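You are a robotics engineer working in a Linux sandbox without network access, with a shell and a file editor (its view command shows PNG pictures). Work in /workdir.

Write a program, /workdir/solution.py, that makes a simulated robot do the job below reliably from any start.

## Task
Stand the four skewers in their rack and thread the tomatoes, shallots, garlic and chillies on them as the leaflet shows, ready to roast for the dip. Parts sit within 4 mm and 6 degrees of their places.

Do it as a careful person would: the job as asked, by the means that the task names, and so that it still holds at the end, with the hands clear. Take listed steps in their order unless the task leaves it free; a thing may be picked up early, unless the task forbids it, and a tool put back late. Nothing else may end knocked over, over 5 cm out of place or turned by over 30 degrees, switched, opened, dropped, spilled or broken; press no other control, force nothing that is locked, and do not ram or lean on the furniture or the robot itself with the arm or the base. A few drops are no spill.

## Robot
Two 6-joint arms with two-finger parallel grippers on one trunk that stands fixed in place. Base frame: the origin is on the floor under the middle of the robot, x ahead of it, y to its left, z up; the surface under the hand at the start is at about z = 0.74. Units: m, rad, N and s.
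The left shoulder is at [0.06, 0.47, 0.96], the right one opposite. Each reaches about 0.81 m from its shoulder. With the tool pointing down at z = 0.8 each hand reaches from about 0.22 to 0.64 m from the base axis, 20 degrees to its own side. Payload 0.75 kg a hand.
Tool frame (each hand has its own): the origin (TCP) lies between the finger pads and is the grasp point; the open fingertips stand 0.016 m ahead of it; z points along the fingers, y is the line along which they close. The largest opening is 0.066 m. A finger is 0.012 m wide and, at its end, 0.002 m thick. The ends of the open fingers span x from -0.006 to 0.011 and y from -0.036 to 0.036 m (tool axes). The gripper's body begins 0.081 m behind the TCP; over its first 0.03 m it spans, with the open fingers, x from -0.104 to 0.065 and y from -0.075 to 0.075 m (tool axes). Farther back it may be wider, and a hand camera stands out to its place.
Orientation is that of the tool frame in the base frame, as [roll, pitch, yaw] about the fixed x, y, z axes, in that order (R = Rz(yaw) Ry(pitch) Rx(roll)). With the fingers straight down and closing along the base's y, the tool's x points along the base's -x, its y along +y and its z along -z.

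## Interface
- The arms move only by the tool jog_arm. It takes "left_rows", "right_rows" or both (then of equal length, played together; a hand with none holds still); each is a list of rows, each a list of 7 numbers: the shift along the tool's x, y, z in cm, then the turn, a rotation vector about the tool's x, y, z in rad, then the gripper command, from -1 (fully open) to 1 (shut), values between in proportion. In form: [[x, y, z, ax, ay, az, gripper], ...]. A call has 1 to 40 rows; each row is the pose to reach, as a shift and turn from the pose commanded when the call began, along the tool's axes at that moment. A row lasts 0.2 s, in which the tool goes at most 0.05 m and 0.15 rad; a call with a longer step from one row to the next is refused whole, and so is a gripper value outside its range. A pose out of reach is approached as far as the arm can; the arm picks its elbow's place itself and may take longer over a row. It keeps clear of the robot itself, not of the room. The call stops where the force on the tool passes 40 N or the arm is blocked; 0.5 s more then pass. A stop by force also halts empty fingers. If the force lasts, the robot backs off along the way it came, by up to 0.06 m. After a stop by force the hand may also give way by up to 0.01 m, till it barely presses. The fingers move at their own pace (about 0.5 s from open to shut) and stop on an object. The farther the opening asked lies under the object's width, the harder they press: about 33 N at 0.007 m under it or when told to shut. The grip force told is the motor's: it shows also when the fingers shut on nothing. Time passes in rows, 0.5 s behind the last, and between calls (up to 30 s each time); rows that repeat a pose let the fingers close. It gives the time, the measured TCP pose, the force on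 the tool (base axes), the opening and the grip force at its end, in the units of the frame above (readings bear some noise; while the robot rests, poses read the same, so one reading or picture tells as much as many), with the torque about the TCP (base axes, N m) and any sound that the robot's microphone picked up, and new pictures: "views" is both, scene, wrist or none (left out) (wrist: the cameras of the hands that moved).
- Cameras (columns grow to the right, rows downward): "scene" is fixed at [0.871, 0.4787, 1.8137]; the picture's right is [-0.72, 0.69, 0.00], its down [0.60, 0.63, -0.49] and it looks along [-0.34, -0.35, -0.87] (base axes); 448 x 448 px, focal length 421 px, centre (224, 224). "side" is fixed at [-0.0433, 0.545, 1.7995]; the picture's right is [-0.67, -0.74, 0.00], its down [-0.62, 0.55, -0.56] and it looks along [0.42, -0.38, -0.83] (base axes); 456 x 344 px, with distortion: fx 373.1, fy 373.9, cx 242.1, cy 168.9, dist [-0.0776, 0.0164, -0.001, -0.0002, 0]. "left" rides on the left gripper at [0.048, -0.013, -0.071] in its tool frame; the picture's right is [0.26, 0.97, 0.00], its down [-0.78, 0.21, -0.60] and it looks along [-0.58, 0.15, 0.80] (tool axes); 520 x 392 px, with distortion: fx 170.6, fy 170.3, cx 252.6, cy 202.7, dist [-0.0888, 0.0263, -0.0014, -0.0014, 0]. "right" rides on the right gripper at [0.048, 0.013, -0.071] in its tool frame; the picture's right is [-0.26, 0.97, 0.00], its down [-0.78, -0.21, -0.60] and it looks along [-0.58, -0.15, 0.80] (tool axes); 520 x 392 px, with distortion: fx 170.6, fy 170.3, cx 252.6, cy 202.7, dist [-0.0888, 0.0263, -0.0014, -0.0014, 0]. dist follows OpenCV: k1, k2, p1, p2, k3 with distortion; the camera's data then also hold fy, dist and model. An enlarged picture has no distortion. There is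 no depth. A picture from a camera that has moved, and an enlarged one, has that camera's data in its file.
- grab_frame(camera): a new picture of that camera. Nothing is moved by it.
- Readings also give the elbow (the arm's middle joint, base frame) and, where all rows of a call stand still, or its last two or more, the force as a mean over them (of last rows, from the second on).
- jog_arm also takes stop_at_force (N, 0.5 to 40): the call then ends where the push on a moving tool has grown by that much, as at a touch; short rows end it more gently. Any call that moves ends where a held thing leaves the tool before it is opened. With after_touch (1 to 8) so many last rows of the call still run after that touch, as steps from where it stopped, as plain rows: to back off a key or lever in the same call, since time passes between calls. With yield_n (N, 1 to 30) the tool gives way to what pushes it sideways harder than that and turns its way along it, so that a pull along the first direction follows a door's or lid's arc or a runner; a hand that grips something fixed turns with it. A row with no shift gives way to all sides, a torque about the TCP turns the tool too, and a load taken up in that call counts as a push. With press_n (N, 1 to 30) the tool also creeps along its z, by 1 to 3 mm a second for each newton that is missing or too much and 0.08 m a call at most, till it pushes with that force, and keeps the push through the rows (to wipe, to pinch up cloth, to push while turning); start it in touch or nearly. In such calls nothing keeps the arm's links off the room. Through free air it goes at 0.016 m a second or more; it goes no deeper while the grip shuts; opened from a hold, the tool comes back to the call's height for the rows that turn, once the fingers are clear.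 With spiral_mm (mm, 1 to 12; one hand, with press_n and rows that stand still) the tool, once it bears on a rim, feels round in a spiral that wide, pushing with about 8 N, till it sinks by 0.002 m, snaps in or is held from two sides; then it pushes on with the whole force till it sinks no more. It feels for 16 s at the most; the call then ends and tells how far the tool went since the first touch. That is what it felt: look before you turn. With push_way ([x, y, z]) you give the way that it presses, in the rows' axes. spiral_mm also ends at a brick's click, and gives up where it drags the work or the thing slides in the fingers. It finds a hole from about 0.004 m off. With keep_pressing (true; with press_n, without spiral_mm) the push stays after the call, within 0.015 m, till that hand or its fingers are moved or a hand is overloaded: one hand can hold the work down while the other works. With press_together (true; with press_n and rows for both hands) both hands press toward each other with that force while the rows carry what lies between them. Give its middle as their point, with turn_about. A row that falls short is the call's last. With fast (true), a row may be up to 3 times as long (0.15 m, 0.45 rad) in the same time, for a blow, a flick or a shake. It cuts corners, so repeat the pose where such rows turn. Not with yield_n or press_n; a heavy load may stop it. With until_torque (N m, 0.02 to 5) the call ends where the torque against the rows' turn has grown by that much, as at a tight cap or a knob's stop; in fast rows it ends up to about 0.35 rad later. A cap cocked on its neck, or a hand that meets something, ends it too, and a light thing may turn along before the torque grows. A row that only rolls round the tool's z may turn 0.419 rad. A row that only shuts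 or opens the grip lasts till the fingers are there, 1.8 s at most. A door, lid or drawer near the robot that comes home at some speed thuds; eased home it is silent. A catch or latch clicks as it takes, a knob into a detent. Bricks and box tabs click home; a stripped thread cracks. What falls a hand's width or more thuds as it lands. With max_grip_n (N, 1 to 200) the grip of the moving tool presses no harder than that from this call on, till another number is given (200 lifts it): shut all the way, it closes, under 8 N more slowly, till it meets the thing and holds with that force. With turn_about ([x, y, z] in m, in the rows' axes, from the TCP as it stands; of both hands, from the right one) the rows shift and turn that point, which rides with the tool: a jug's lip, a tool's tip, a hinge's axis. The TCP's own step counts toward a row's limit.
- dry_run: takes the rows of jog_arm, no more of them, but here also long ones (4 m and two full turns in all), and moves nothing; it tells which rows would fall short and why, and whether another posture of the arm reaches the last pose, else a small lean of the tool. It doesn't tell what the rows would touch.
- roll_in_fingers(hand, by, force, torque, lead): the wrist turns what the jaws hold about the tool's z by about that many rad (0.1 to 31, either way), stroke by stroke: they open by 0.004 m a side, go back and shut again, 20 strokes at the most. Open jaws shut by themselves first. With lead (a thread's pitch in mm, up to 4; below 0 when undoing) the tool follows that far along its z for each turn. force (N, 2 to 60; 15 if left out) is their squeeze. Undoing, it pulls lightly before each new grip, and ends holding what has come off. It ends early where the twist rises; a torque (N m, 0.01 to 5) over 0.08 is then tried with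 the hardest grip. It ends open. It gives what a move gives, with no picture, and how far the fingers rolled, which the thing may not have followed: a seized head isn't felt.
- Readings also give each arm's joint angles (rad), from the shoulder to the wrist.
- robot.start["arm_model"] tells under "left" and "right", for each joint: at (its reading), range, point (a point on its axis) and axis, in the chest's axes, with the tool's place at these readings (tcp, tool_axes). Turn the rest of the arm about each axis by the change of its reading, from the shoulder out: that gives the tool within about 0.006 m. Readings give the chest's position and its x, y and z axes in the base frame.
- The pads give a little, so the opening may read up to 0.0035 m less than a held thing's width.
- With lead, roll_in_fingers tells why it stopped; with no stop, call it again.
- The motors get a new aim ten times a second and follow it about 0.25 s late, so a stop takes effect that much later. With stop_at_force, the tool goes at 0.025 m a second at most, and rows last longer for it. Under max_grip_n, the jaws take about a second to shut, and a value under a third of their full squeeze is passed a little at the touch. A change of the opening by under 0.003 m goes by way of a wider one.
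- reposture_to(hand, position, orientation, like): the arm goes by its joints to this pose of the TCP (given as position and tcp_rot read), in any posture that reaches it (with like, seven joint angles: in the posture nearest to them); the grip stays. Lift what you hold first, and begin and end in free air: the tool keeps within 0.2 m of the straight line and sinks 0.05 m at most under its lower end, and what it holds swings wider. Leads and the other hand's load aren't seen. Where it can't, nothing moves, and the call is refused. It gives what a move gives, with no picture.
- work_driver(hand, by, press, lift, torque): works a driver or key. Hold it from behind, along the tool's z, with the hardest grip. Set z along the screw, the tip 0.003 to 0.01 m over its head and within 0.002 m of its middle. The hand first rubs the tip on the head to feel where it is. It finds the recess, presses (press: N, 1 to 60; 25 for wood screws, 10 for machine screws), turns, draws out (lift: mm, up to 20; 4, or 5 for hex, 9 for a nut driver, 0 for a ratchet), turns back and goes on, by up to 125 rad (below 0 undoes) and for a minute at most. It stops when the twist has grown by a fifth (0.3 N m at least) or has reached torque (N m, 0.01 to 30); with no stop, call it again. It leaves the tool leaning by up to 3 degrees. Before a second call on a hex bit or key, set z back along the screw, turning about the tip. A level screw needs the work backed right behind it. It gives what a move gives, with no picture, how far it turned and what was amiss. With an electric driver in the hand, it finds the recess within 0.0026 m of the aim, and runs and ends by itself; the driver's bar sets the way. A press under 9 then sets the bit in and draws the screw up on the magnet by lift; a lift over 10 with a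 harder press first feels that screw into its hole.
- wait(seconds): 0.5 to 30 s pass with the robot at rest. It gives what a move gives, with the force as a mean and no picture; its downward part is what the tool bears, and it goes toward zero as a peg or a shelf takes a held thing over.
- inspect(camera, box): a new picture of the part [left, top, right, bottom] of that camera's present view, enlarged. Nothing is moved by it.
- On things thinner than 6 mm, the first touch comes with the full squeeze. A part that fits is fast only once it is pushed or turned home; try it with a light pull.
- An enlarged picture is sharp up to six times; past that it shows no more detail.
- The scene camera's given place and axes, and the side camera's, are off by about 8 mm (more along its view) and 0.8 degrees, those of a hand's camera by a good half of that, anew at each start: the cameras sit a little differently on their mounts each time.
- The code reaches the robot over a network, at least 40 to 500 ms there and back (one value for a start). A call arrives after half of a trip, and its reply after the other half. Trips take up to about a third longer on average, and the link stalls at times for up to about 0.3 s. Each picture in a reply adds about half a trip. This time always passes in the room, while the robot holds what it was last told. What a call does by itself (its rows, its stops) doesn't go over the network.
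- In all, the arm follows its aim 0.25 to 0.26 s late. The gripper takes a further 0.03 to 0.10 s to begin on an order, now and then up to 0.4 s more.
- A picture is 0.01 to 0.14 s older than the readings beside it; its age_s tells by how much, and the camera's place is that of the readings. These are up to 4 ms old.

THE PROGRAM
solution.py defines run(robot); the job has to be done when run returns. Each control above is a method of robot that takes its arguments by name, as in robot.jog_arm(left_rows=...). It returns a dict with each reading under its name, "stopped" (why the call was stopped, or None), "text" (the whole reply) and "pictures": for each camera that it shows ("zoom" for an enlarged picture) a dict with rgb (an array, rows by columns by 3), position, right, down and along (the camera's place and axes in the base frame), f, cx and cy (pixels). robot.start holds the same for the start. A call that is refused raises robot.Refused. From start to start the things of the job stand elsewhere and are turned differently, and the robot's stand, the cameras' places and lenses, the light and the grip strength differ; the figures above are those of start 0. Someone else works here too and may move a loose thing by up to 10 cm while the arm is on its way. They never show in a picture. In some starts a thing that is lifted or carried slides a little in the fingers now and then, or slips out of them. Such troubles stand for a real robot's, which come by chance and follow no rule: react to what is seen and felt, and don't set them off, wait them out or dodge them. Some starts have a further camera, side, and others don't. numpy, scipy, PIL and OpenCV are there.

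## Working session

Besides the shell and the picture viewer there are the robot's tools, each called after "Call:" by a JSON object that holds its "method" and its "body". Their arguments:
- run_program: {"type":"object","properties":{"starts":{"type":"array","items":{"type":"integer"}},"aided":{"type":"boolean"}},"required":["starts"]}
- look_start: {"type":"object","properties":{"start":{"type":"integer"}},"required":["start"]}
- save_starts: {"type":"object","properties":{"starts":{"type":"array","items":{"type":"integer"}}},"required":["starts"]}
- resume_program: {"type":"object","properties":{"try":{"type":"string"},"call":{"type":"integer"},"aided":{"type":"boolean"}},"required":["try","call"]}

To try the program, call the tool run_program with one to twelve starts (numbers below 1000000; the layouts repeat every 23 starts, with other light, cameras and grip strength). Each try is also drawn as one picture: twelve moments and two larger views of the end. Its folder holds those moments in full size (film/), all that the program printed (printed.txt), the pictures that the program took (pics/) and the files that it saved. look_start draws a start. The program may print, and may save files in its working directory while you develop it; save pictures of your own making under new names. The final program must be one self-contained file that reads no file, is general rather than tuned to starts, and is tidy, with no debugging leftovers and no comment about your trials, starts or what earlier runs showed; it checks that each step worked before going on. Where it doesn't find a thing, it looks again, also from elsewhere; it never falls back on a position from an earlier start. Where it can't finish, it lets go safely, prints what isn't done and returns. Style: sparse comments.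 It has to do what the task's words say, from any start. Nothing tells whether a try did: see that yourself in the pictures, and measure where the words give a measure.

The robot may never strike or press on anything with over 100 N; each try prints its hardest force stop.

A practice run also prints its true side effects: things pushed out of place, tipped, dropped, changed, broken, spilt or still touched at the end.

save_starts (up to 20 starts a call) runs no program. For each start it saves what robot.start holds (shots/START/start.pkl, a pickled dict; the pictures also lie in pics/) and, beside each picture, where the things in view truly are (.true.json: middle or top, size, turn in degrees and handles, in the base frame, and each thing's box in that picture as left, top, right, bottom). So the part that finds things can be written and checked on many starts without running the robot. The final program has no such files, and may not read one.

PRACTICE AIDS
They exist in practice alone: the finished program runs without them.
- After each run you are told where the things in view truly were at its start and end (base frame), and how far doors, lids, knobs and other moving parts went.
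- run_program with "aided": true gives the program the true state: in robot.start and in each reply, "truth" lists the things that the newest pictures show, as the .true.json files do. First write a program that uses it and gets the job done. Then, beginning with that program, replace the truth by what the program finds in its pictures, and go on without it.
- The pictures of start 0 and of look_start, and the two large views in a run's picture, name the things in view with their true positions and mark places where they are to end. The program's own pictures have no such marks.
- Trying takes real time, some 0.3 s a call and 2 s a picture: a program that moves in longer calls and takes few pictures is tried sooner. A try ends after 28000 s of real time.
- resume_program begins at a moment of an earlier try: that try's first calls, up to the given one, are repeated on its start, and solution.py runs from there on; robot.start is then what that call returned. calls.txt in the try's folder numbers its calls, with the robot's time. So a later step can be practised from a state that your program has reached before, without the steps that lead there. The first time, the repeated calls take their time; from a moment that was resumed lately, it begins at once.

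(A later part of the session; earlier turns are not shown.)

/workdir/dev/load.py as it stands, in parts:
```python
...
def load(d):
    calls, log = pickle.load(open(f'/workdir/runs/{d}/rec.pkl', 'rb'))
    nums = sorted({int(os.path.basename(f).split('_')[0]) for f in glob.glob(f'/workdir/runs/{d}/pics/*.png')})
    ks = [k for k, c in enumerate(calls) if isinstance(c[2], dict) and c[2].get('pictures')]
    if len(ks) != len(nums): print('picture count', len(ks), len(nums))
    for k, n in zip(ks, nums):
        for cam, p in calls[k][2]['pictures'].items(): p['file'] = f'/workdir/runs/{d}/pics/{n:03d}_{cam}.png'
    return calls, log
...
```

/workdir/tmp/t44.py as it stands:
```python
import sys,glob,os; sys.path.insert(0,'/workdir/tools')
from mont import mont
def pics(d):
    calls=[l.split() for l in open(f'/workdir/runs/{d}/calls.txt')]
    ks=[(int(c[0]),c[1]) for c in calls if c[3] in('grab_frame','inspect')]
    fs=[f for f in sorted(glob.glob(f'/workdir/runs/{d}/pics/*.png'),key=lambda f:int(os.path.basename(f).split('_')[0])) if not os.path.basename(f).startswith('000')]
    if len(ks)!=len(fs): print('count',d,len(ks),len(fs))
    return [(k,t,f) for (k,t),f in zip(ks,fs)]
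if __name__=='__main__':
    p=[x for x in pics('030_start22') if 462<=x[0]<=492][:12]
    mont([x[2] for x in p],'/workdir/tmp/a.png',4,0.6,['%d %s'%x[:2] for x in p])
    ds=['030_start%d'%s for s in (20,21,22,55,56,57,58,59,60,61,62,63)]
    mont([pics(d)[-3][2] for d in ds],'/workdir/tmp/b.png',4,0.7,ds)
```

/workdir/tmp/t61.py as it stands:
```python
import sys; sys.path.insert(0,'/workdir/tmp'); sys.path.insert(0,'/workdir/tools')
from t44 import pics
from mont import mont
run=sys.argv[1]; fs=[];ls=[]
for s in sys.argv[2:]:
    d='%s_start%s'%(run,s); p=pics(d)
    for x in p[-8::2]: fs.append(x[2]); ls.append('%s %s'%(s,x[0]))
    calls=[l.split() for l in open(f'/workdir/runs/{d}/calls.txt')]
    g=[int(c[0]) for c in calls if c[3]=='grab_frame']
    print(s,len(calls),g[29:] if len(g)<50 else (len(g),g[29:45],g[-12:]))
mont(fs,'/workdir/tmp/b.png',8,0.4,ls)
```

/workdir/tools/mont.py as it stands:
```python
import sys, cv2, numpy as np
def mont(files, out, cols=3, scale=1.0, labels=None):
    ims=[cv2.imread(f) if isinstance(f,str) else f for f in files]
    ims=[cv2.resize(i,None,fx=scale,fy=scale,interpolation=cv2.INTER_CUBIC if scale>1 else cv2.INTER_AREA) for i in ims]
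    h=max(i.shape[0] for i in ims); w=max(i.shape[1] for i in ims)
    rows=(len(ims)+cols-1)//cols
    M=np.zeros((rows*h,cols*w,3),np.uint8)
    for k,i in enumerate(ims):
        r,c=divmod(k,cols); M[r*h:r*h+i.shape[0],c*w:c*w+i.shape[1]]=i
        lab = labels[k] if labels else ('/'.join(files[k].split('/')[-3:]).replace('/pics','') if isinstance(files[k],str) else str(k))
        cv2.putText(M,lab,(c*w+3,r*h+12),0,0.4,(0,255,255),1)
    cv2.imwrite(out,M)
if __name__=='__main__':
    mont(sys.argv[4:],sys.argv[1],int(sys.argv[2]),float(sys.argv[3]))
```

```bash
cd /workdir; awk '{print NF}' runs/035_start94/calls.txt | sort | uniq -c; cat > tmp/t63.py <<'E'
import sys; sys.path.insert(0,'/workdir/tmp'); sys.path.insert(0,'/workdir/tools')
from t44 import pics
for s in sys.argv[2:]:
    d='%s_start%s'%(sys.argv[1],s)
    calls=[l.split() for l in open(f'/workdir/runs/{d}/calls.txt')]
    g=[int(c[0]) for c in calls if c[3]=='grab_frame']
    runs=[];
    for k in g[29:]:
        if runs and k-runs[-1][1]<=3: runs[-1][1]=k
        else: runs.append([k,k])
    print(s,len(calls),' '.join('%d'%a if a==b else '%d-%d'%(a,b) for a,b in runs),'| reposture',[int(c[0]) for c in calls if c[3]=='reposture_to'])
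E
python tmp/t63.py 035 87 88 90 91 92 93 94 95 96 97 98 102; sed -n 68,175p parts/20_arm.py
```

```text
    921 4
87 1186 123 133-135 146 176 202 226 | reposture [1, 2]
88 917 72 83-85 99 126 141 174 202 257 | reposture [1, 2, 845]
90 850 91 101-105 115-117 130 154 181 207 295 | reposture [1, 2]
91 820 90 101-103 115 142 166 192 545 | reposture [1, 2]
92 758 73 83-85 97 121 148 174 288 | reposture [1, 2]
93 813 90 100-102 115 144 172 197 | reposture [1, 2]
94 921 73 83-85 97 121 145 170 | reposture [1, 2, 710, 719, 726]
95 787 72 82-84 95 120 145 170 | reposture [1, 2]
96 786 91 102-104 118 142 166 191 376 | reposture [1, 2]
97 799 89 99-101 114 140 167 196 | reposture [1, 2]
98 899 114-116 126-128 141 167 191 217 | reposture [1, 2]
102 1064 110 119-121 141 151-153 164 192 217 241 580 864-921 | reposture [1, 2]
        q = self.joints(point, axes)
        return (np.minimum(q - JOINT_MIN, JOINT_MAX - q) / JOINT_SPARE).min(-1)

    def slack(self):
        """The aim that puts no push on the joints, so that they don't creep."""
        return self.q + SAG * joint_loads(self.q)

    def resync(self):
        """Makes the robot's command a known one again."""
        point, axes = forward(self.slack())
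        self.sent = inverse(point, axes)
        try:
            self.read(self.robot.reposture_to(
                hand=self.side, position=(point + self.base).tolist(),
                orientation=Rotation.from_matrix(axes).as_euler('xyz').tolist(),
                like=list(self.reply[self.side + '_joint angles'])))
        except self.robot.Refused:
            self.sent = self.q.copy()

    def send(self, aims, **options):
        """Plays joint aims as rows."""
        path = [self.sent]
        for aim in np.clip(aims, JOINT_MIN, JOINT_MAX):
            (a, b), (first, second) = forward(np.array([path[-1], aim]))
            count = int(max(norm(b - a) / 0.042, norm(logm(first.T @ second)) / 0.135, norm(aim - path[-1]) / 0.3)) + 1
            path.extend(np.linspace(path[-1], aim, count + 1)[1:])
        grip = float(np.clip(1 - 2 * self.opening / WIDEST, -1, 1))
        for k in range(0, len(path) - 1, 40):
            part = np.array(path[k:k + 41])
            points, axes = forward(part)
            rows = np.c_[100 * (points[1:] - points[0]) @ axes[0], logm(axes[0].T @ axes[1:]),
                         np.full(len(part) - 1, grip)]
            self.read(self.robot.jog_arm(**{self.side + '_rows': rows.tolist()}, **options))
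            self.sent = part[-1]
            stopped = self.reply['stopped'] or ('a row fell short' if 'out of reach' in self.reply['text'] else None)
            slipped = self.load and ('left the tool' in (stopped or '') or self.width < self.load.kind.thinnest)
            if slipped:
                self.lose()
            if stopped:
                self.resync()
            if stopped or slipped:
                raise Trouble(stopped or 'the %s hand lost its load' % self.side)

    def follow(self, path):
        """Moves along joint readings, leading each joint by its friction."""
        path = np.vstack([self.q, path])
        if path[-1, 2] < min(JOINT_MIN[2] + 0.03, path[0, 2]):
            raise Trouble('a place is out of reach of the %s hand' % self.side)
        path[1:] = np.clip(path[1:], JOINT_MIN, JOINT_MAX)
        way = np.zeros(path.shape)
        for k in range(1, len(path)):
            ahead = path[min(k + 1, len(path) - 1)] - path[k - 1]
            way[k] = np.clip(way[k - 1] + ahead / 0.0015, -1, 1)
        loads = joint_loads(path)
        lead = loads * SAG + np.abs(loads) * FRICTION * way
        learnt = np.maximum(way, 0) * self.lag_error[1] + np.maximum(-way, 0) * self.lag_error[0]
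        aims = path + lead + learnt
        self.send(aims[[*range(1, len(path)), -1]])
        if norm(self.pose().point - self.pose(path[-1]).point) > 0.03:
            self.resync()
            raise Trouble('the %s hand did not get where it was sent' % self.side)
        driven = (np.abs(way[-1]) == 1) & (way[-1] * (self.q - path[0]) > 0.001)
        for joint in np.flatnonzero(driven):
            seen = np.clip(self.sent[joint] - self.q[joint] - lead[-1, joint], -0.012, 0.012)
            row = self.lag_error[int(way[-1, joint] > 0)]
            row[joint] += 0.4 * (seen - row[joint])

    def line(self, point, axes, step=0.03, start=None):
        """Joint path along a straight line."""
        start, start_axes = start or self.pose()
        turn = logm(start_axes.T @ axes)
        count = int(max(norm(point - start) / step, norm(turn) / 0.1)) + 1
        t = np.linspace(0, 1, count + 1)[:, None]
        return np.unwrap(self.joints(start + t * (point - start), start_axes @ expm(t * turn)), axis=0)

    def move(self, point, axes, step=0.03):
        self.follow(self.line(point, axes, step)[1:])

    def settle(self, pose, tolerance, height, tip=np.zeros(3), tries=6):
        """Corrects until tip, a point on the tool, is that near its place, across and in height."""
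        def misses(q):
            point, axes = self.pose(q)
            gap = (pose.point + pose.axes @ tip - point - axes @ tip) / [tolerance, tolerance, height]
            return np.r_[gap, logm(pose.axes @ axes.T) / 0.025]

        def size(miss):
            return max(norm(miss[:2]), abs(miss[2]), norm(miss[3:]))

        for _ in range(tries):
            miss = misses(self.q)
            if size(miss) < 1:
                return
            jacobian = np.array([miss - misses(self.q + 1e-5 * e) for e in np.eye(6)]).T / 1e-5
            # The shoulder and the elbow stick the most, so they are used last.
            for joints in ([0, 3, 4, 5], [0, 2, 3, 4, 5], [0, 1, 2, 3, 4, 5]):
                step = np.zeros(6)
                system = np.r_[jacobian[:, joints] * [[3], [3], [1], [1], [1], [1]], 10 * np.eye(len(joints))]
                step[joints] = np.linalg.lstsq(system, np.r_[miss * [3, 3, 1, 1, 1, 1], step[joints]], rcond=None)[0]
                if size(miss - jacobian @ step) < 0.7:
                    break
            if norm(miss[:3] * [tolerance, tolerance, height]) > 0.012:
                self.move(*pose, step=0.012)
            else:
                self.follow([self.q + step])

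    def lower(self, pose, tolerance=0.0012):
        """Goes down to a pose, the last bit in short moves so as not to overshoot."""
        for share in (0.004, 0, 0):
```

```bash
cd /workdir; sed -n 641,860p parts/80_job.py
```

```text
        if self.take(thing, grip) and thing.socket is not None:
            if grip.use is DIRECT:
                yaw = yaw_of(thing.pose.axes)
                turn = wrap(goal.yaw - yaw, thing.kind.period or 1e-9)
                if abs(turn) < rad(30):
                    return self.seat(grip.arm, socket, yaw + turn)
            self.rise(grip.arm)
            thing.socket = None

    def doubt_stacks(self):
        self.unchecked = {t.socket for t in self.scene.mounted()}

    def carry_on(self, kind):
        """Takes up the next thing. One that lies at the rack is moved off first, which may brush the skewers."""
        thing, socket = self.next_pair(kind)
        if kind is not SKEWER and beyond(self.scene.rack, RACK_SIZE, thing.point) < 0.012:
            self.doubt_stacks()
            socket = None
        self.fetch(thing, socket)

    def mend(self, piece):
        """Seats a piece again, or takes it off if those under it may have been knocked round with it."""
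        piece.mendings += 1
        if piece.twisted:
            self.unchecked.add(piece.socket)
        self.fetch(piece, None if piece.twisted else piece.socket)

    def deliver(self, arm):
        kind = arm.load.kind
        socket, limit, keep_off, side = self.errand
        goal = None if socket is None else self.goal(kind, socket)
        self.errand = self.errand._replace(limit=limit - 1.5)
        if arm.load.fallen() and limit <= 0:
            self.turn_round(arm)
        elif kind is SKEWER and limit > -4:
            costs = {k: self.easiest_yaw(arm, self.goal(kind, k))[1] + 5 * (k != socket)
                     for k in self.open_sockets(kind)}
            self.stand_skewer(arm, min(costs, key=costs.get))
        elif arm.load.tipped:
            self.set_upright(arm, side, keep_off)
        elif goal and self.easiest_yaw(arm, goal)[1] < limit:
            self.thread(arm, socket)
        else:
            self.lay_down(arm, choose_stop(self.scene, self.arms, arm, goal, keep_off))

    def open_sockets(self, kind):
        return [k for k in range(len(SOCKETS)) if len(self.scene.stack(k)) == (SKEWER, *KINDS).index(kind)]

    def candidates(self, kind):
        return [t for t in self.scene.loose(kind) if t.fetches < MOST_FETCHES]

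    def pair_costs(self, things, sockets):
        """The effort of taking each thing up, and of taking it straight to each socket."""
        scene, kind = self.scene, things[0].kind
        picks = np.array([[pick_effort(scene, arm, t)[0] for arm in self.arms] for t in things])
        puts = np.array([[put_effort(scene, arm, things[0], self.goal(kind, k)) for arm in self.arms] for k in sockets])
        return picks.min((1, 2)), (picks[:, None] + puts).min((2, 3))

    def next_skewer(self):
        """The sockets far from the holder come first; a skewer may be handed on to them from a nearer one."""
        scene = self.scene
        far = norm(scene.sockets() - scene.holder.point)
        sockets = sorted(self.open_sockets(SKEWER), key=lambda k: -far[k])
        things = self.candidates(SKEWER) + [t for t in scene.mounted() if len(scene.stack(t.socket)) == 1]
        things = [t for t in things if t.fallen()] or things
        costs = self.pair_costs(things, sockets)[1] + 4 * np.arange(len(sockets))
        for row, thing in zip(costs, things):
            if thing.socket is not None:
                row += np.where(far[sockets] > far[thing.socket], 4, np.inf)
        row, column = np.unravel_index(costs.argmin(), costs.shape)
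        return things[row], sockets[column]

    def next_pair(self, kind):
        """The loose thing and the open socket to do next."""
        if kind is SKEWER:
            return self.next_skewer()
        sockets, things = self.open_sockets(kind), self.candidates(kind)
        if any(t.tipped for t in things):
            return next(t for t in things if t.tipped), sockets[0]
        picks, direct = self.pair_costs(things, sockets)
        costs = np.minimum(direct, np.minimum(picks, 99)[:, None] + 6)
        rows, columns = linear_sum_assignment(costs)
        best = costs[rows, columns].argmin()
        return things[rows[best]], sockets[columns[best]]

    def place_rack(self):
        """One step towards a rack that both arms can work at; False if it stands well."""
        rack, good = self.scene.rack, self.good_rack
        if good and norm(rack.point - good.point) + 0.1 * abs(rack.yaw - good.yaw) < 0.012:
            return False
        drag = choose_drag(self.scene, self.arms)
        if not drag:
            self.good_rack = rack
            return False
        note('rack', rack.point, np.degrees(rack.yaw), drag.way[-1].point, np.degrees(drag.way[-1].yaw), len(drag.blocking))  # dev
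        if drag.blocking:
            self.fetch(drag.blocking[0], None, drag.way)
        else:
            self.draw_rack(drag)
        return True

    def advance(self):
        """Does the next thing that is due; False when nothing is."""
        scene = self.scene
        lost = [t for t in scene.things if t.lost]
        askew = [t for t in scene.mounted() if t.askew and t.mendings < 3 and t is scene.stack(t.socket)[-1]]
        due = [kind for kind in (SKEWER, *KINDS) if self.open_sockets(kind)]
        at_hand = [kind for kind in due if self.candidates(kind)]
        if not self.scene_seen:
            self.take_stock()
        elif not self.rack_seen:
            self.search_rack()
        elif self.active and self.active.load:
            self.deliver(self.active)
        elif lost:
            self.search(lost[0])
        elif askew:
            self.mend(askew[0])
        elif self.unchecked:
            socket = self.unchecked.pop()
            if scene.stack(socket):
                self.review(self.nearest_arm(scene.sockets()[socket]), socket)
        elif due and due[0] not in at_hand and self.searches < 2:
            self.searches += 1
            self.scene_seen = False
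        elif at_hand:
            if not self.place_rack():
                self.carry_on(at_hand[0])
        elif not self.finished:
            self.finished = True
            self.doubt_stacks()
        else:
            return False
        return True

    def back_off(self):
        """Gets the hand clear after a mishap."""
        arm = self.active
        if not arm.load:
            arm.set_opening(max(arm.opening, arm.width + 0.014))
        self.rise(arm)
        if arm.load:
            arm.load.socket = None

    def work(self):
        mishaps, shaken, most = 0, False, 0
        for _ in range(MOST_STEPS):
            try:
                if shaken:
                    shaken = False
                    self.back_off()
                elif not self.scene:
                    self.survey(0.01 * (mishaps > 0) * heading(2.0 * mishaps))
                elif not self.advance():
                    return
            except (Trouble, self.refusal) as trouble:
                note('TROUBLE', trouble)  # dev
                mishaps += 1
                if mishaps > MOST_MISHAPS:
                    raise
                if isinstance(trouble, BadHold):
                    self.errand = self.errand._replace(limit=min(self.errand.limit, 0))
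                if self.active:
                    self.active.shunned.append(self.active.q)
                    shaken = True
                    if self.scene and beyond(self.scene.rack, RACK_SIZE, self.active.pose().point) < 0.08:
                        self.doubt_stacks()
            # Postures in which something went wrong are shunned until the job has got further.
            if self.scene and len(self.scene.mounted()) > most:
                most = len(self.scene.mounted())
                for arm in self.arms:
                    arm.shunned.clear()

    def wind_up(self):
        """Puts down whatever is held and takes the hand away."""
        arm = self.active
        for _ in range(3):
            try:
                if arm.load:
                    self.lay_down(arm, choose_stop(self.scene, self.arms, arm, None))
                self.back_off()
                return self.park(arm)
            except (Trouble, self.refusal) as trouble:
                print('Could not clear the hand:', trouble)

    def left_undone(self):
        if not self.scene:
            return ['the things were not found']
        stacks = [self.scene.stack(socket) for socket in range(len(SOCKETS))]
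        return (['place %d has no %s' % (k + 1, kind.name) for k, stack in enumerate(stacks)
                 for kind in (SKEWER, *KINDS)[len(stack):]]
                + ['the %s at place %d is not seen to sit right' % (t.kind.name, t.socket + 1)
                   for stack in stacks for t in stack if t.askew or t.lost])

    def run(self):
        try:
            self.work()
        except Exception as error:
            print('Gave up:', repr(error))
            TEXT.append(_tb.format_exc())  # dev
        if self.active:
            self.wind_up()
        undone = self.left_undone()
        print('Not done: ' + '; '.join(undone) if undone else 'All four skewers are threaded.')
        print('troubles', sum('TROUBLE' in x for x in TEXT))  # dev


def run(robot):
    Job(robot).run()
```

```bash
cd /workdir; cat > tmp/t64.py <<'E'
import sys,json; sys.path.insert(0,'/workdir/tmp'); sys.path.insert(0,'/workdir/tools')
from t44 import pics
from mont import mont
out=sys.argv[1]; fs=[];ls=[]
for spec in sys.argv[2:]:
    d,a,b=spec.split(':')
    for x in pics(d):
        if int(a)<=x[0]<=int(b):
            c=json.load(open(x[2][:-4]+'.json'))
            fs.append(x[2]); ls.append('%s %d %s'%(d.split('start')[1],x[0],' '.join('%.2f'%v for v in c['position'])))
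mont(fs[:48],out,8,0.4,ls)
E
python tmp/t64.py tmp/a.png 035_start94:690:745 035_start88:828:862; python tmp/t64.py tmp/b.png 035_start102:835:866 035_start102:920:1064; sed -n 700,730p runs/035_start94/calls.txt | tr '\n' ';'; echo; sed -n 836,850p runs/035_start88/calls.txt | tr '\n' ';'
```

```text
700 1025.9 s inspect;701 1027.7 s jog_arm;702 1028.9 s jog_arm;703 1029.0 s inspect;704 1030.4 s jog_arm;705 1040.3 s jog_arm;706 1043.0 s jog_arm;707 1043.1 s inspect;708 1045.1 s jog_arm;709 1046.2 s jog_arm;710 1047.0 s reposture_to;711 1048.3 s jog_arm;712 1058.2 s jog_arm;713 1066.7 s jog_arm;714 1070.3 s jog_arm;715 1070.3 s inspect;716 1072.2 s jog_arm;717 1073.5 s jog_arm;718 1075.0 s jog_arm;719 1075.8 s reposture_to;720 1076.9 s jog_arm;721 1086.9 s jog_arm;722 1091.0 s jog_arm;723 1091.1 s inspect;724 1092.9 s jog_arm;725 1094.0 s jog_arm;726 1094.8 s reposture_to;727 1096.2 s jog_arm;728 1106.1 s jog_arm;729 1110.7 s jog_arm;730 1110.7 s inspect;
836 1426.3 s jog_arm;837 1426.5 s inspect;838 1435.3 s jog_arm;839 1435.5 s inspect;840 1437.6 s jog_arm;841 1438.8 s jog_arm;842 1440.1 s jog_arm;843 1441.4 s jog_arm;844 1443.0 s jog_arm;845 1444.0 s reposture_to;846 1445.3 s jog_arm;847 1446.4 s jog_arm;848 1456.0 s jog_arm;849 1456.2 s inspect;850 1465.2 s jog_arm;
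```

View /workdir/tmp/a.png

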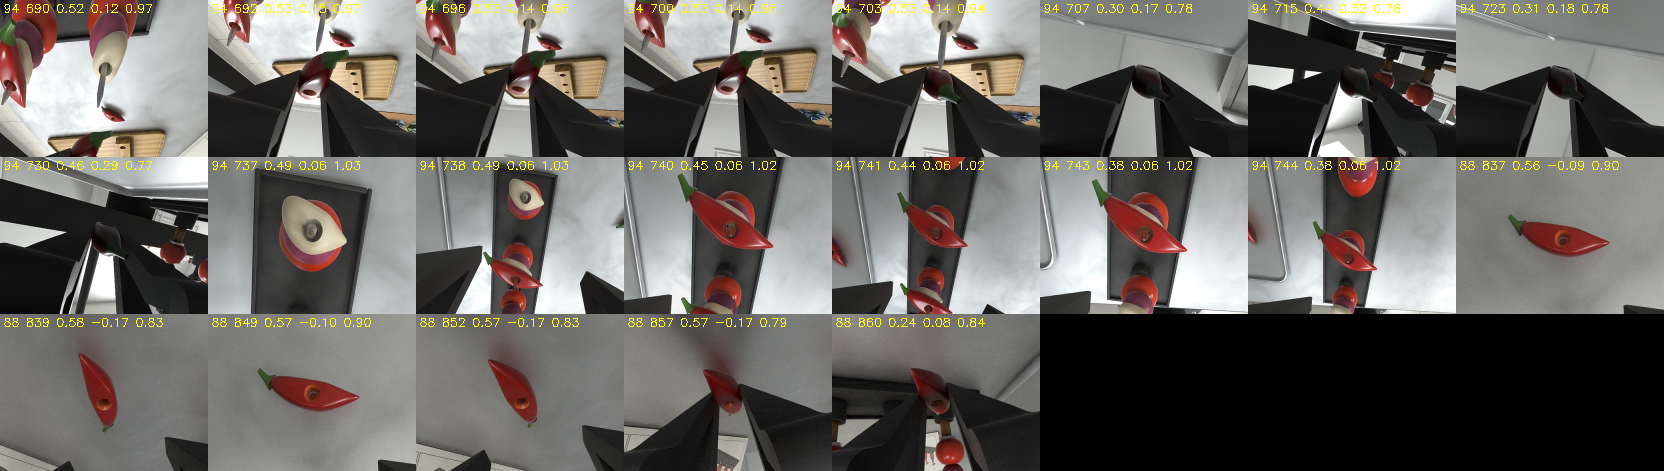

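View /workdir/tmp/b.png

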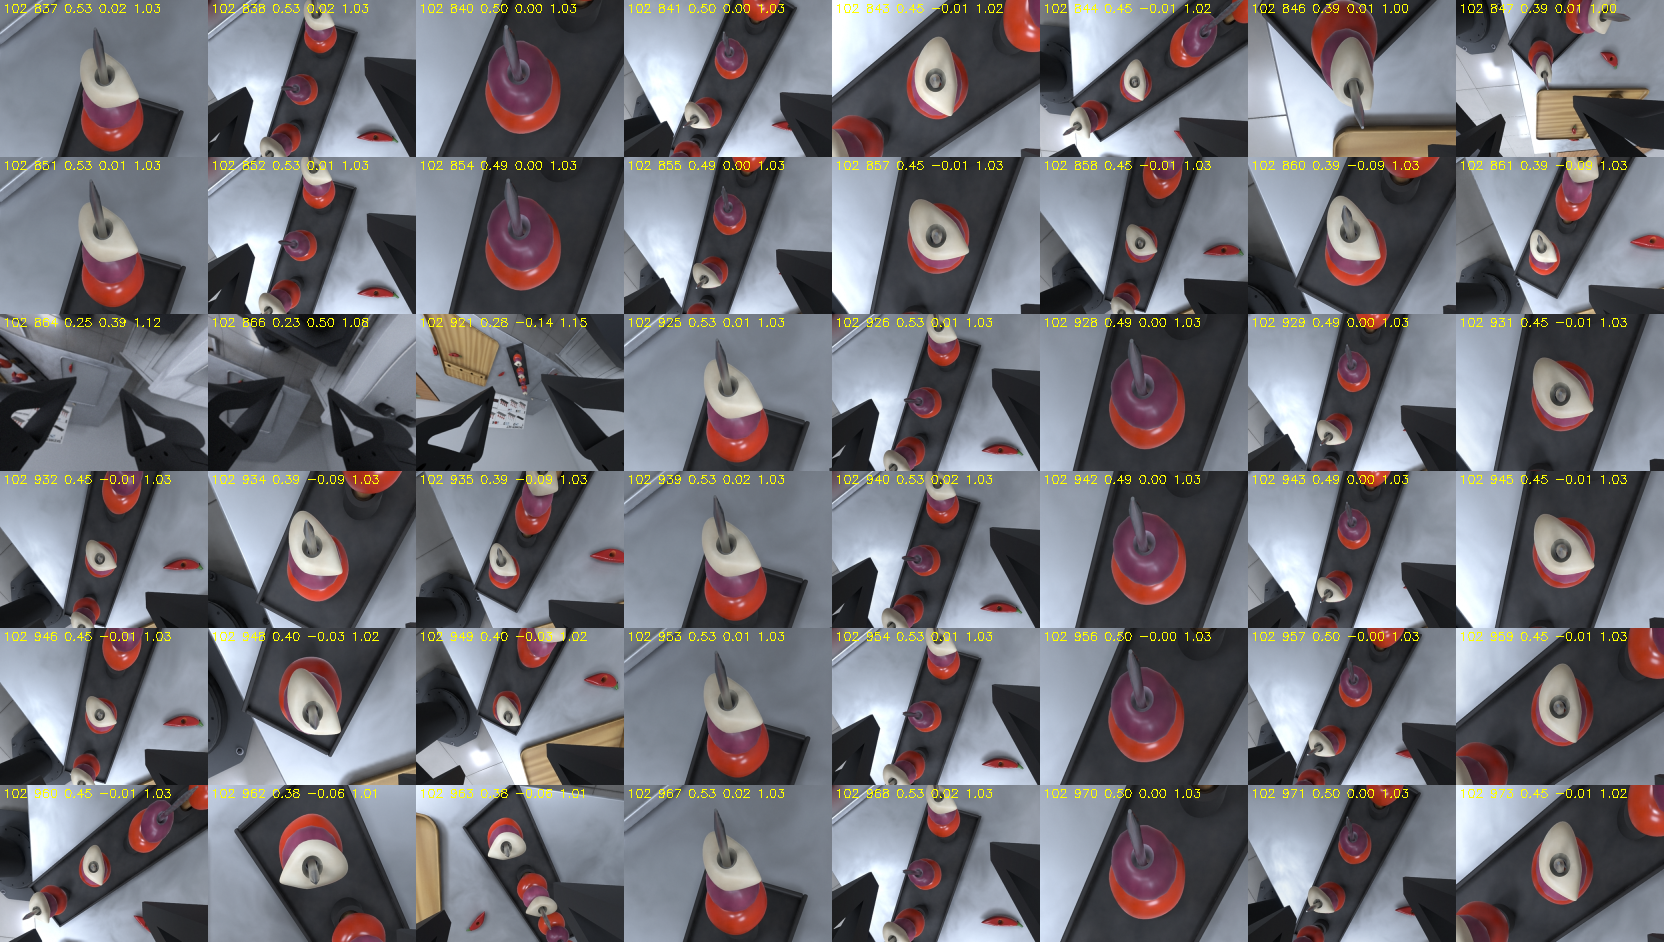

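```bash
cd /workdir && cmp solution.py tmp/final_034.py && echo same && python tmp/t61.py 035 87 88 90 91 92 93 94 95 96 97 98 102 2>&1 | tail -20; wc -l parts/*
```

```text
same
87 1186 [123, 133, 135, 146, 176, 202, 226]
88 917 [72, 83, 85, 99, 126, 141, 174, 202, 257]
90 850 [91, 101, 103, 105, 115, 117, 130, 154, 181, 207, 295]
91 820 [90, 101, 103, 115, 142, 166, 192, 545]
92 758 [73, 83, 85, 97, 121, 148, 174, 288]
93 813 [90, 100, 102, 115, 144, 172, 197]
94 921 [73, 83, 85, 97, 121, 145, 170]
95 787 [72, 82, 84, 95, 120, 145, 170]
96 786 [91, 102, 104, 118, 142, 166, 191, 376]
97 799 [89, 99, 101, 114, 140, 167, 196]
98 899 [114, 116, 126, 128, 141, 167, 191, 217]
102 1064 (69, [110, 119, 121, 141, 151, 153, 164, 192, 217, 241, 580, 864, 866, 868, 870, 872], [899, 901, 903, 905, 907, 909, 911, 913, 915, 917, 919, 921])
   112 parts/10_kin.py
   204 parts/20_arm.py
   290 parts/30_vision.py
    66 parts/40_models.py
    18 parts/41_shapes.py
    33 parts/42_fixtures.py
   175 parts/50_calib.py
   120 parts/55_layout.py
   167 parts/60_scene.py
   398 parts/70_plan.py
   849 parts/80_job.py
  2432 total
```

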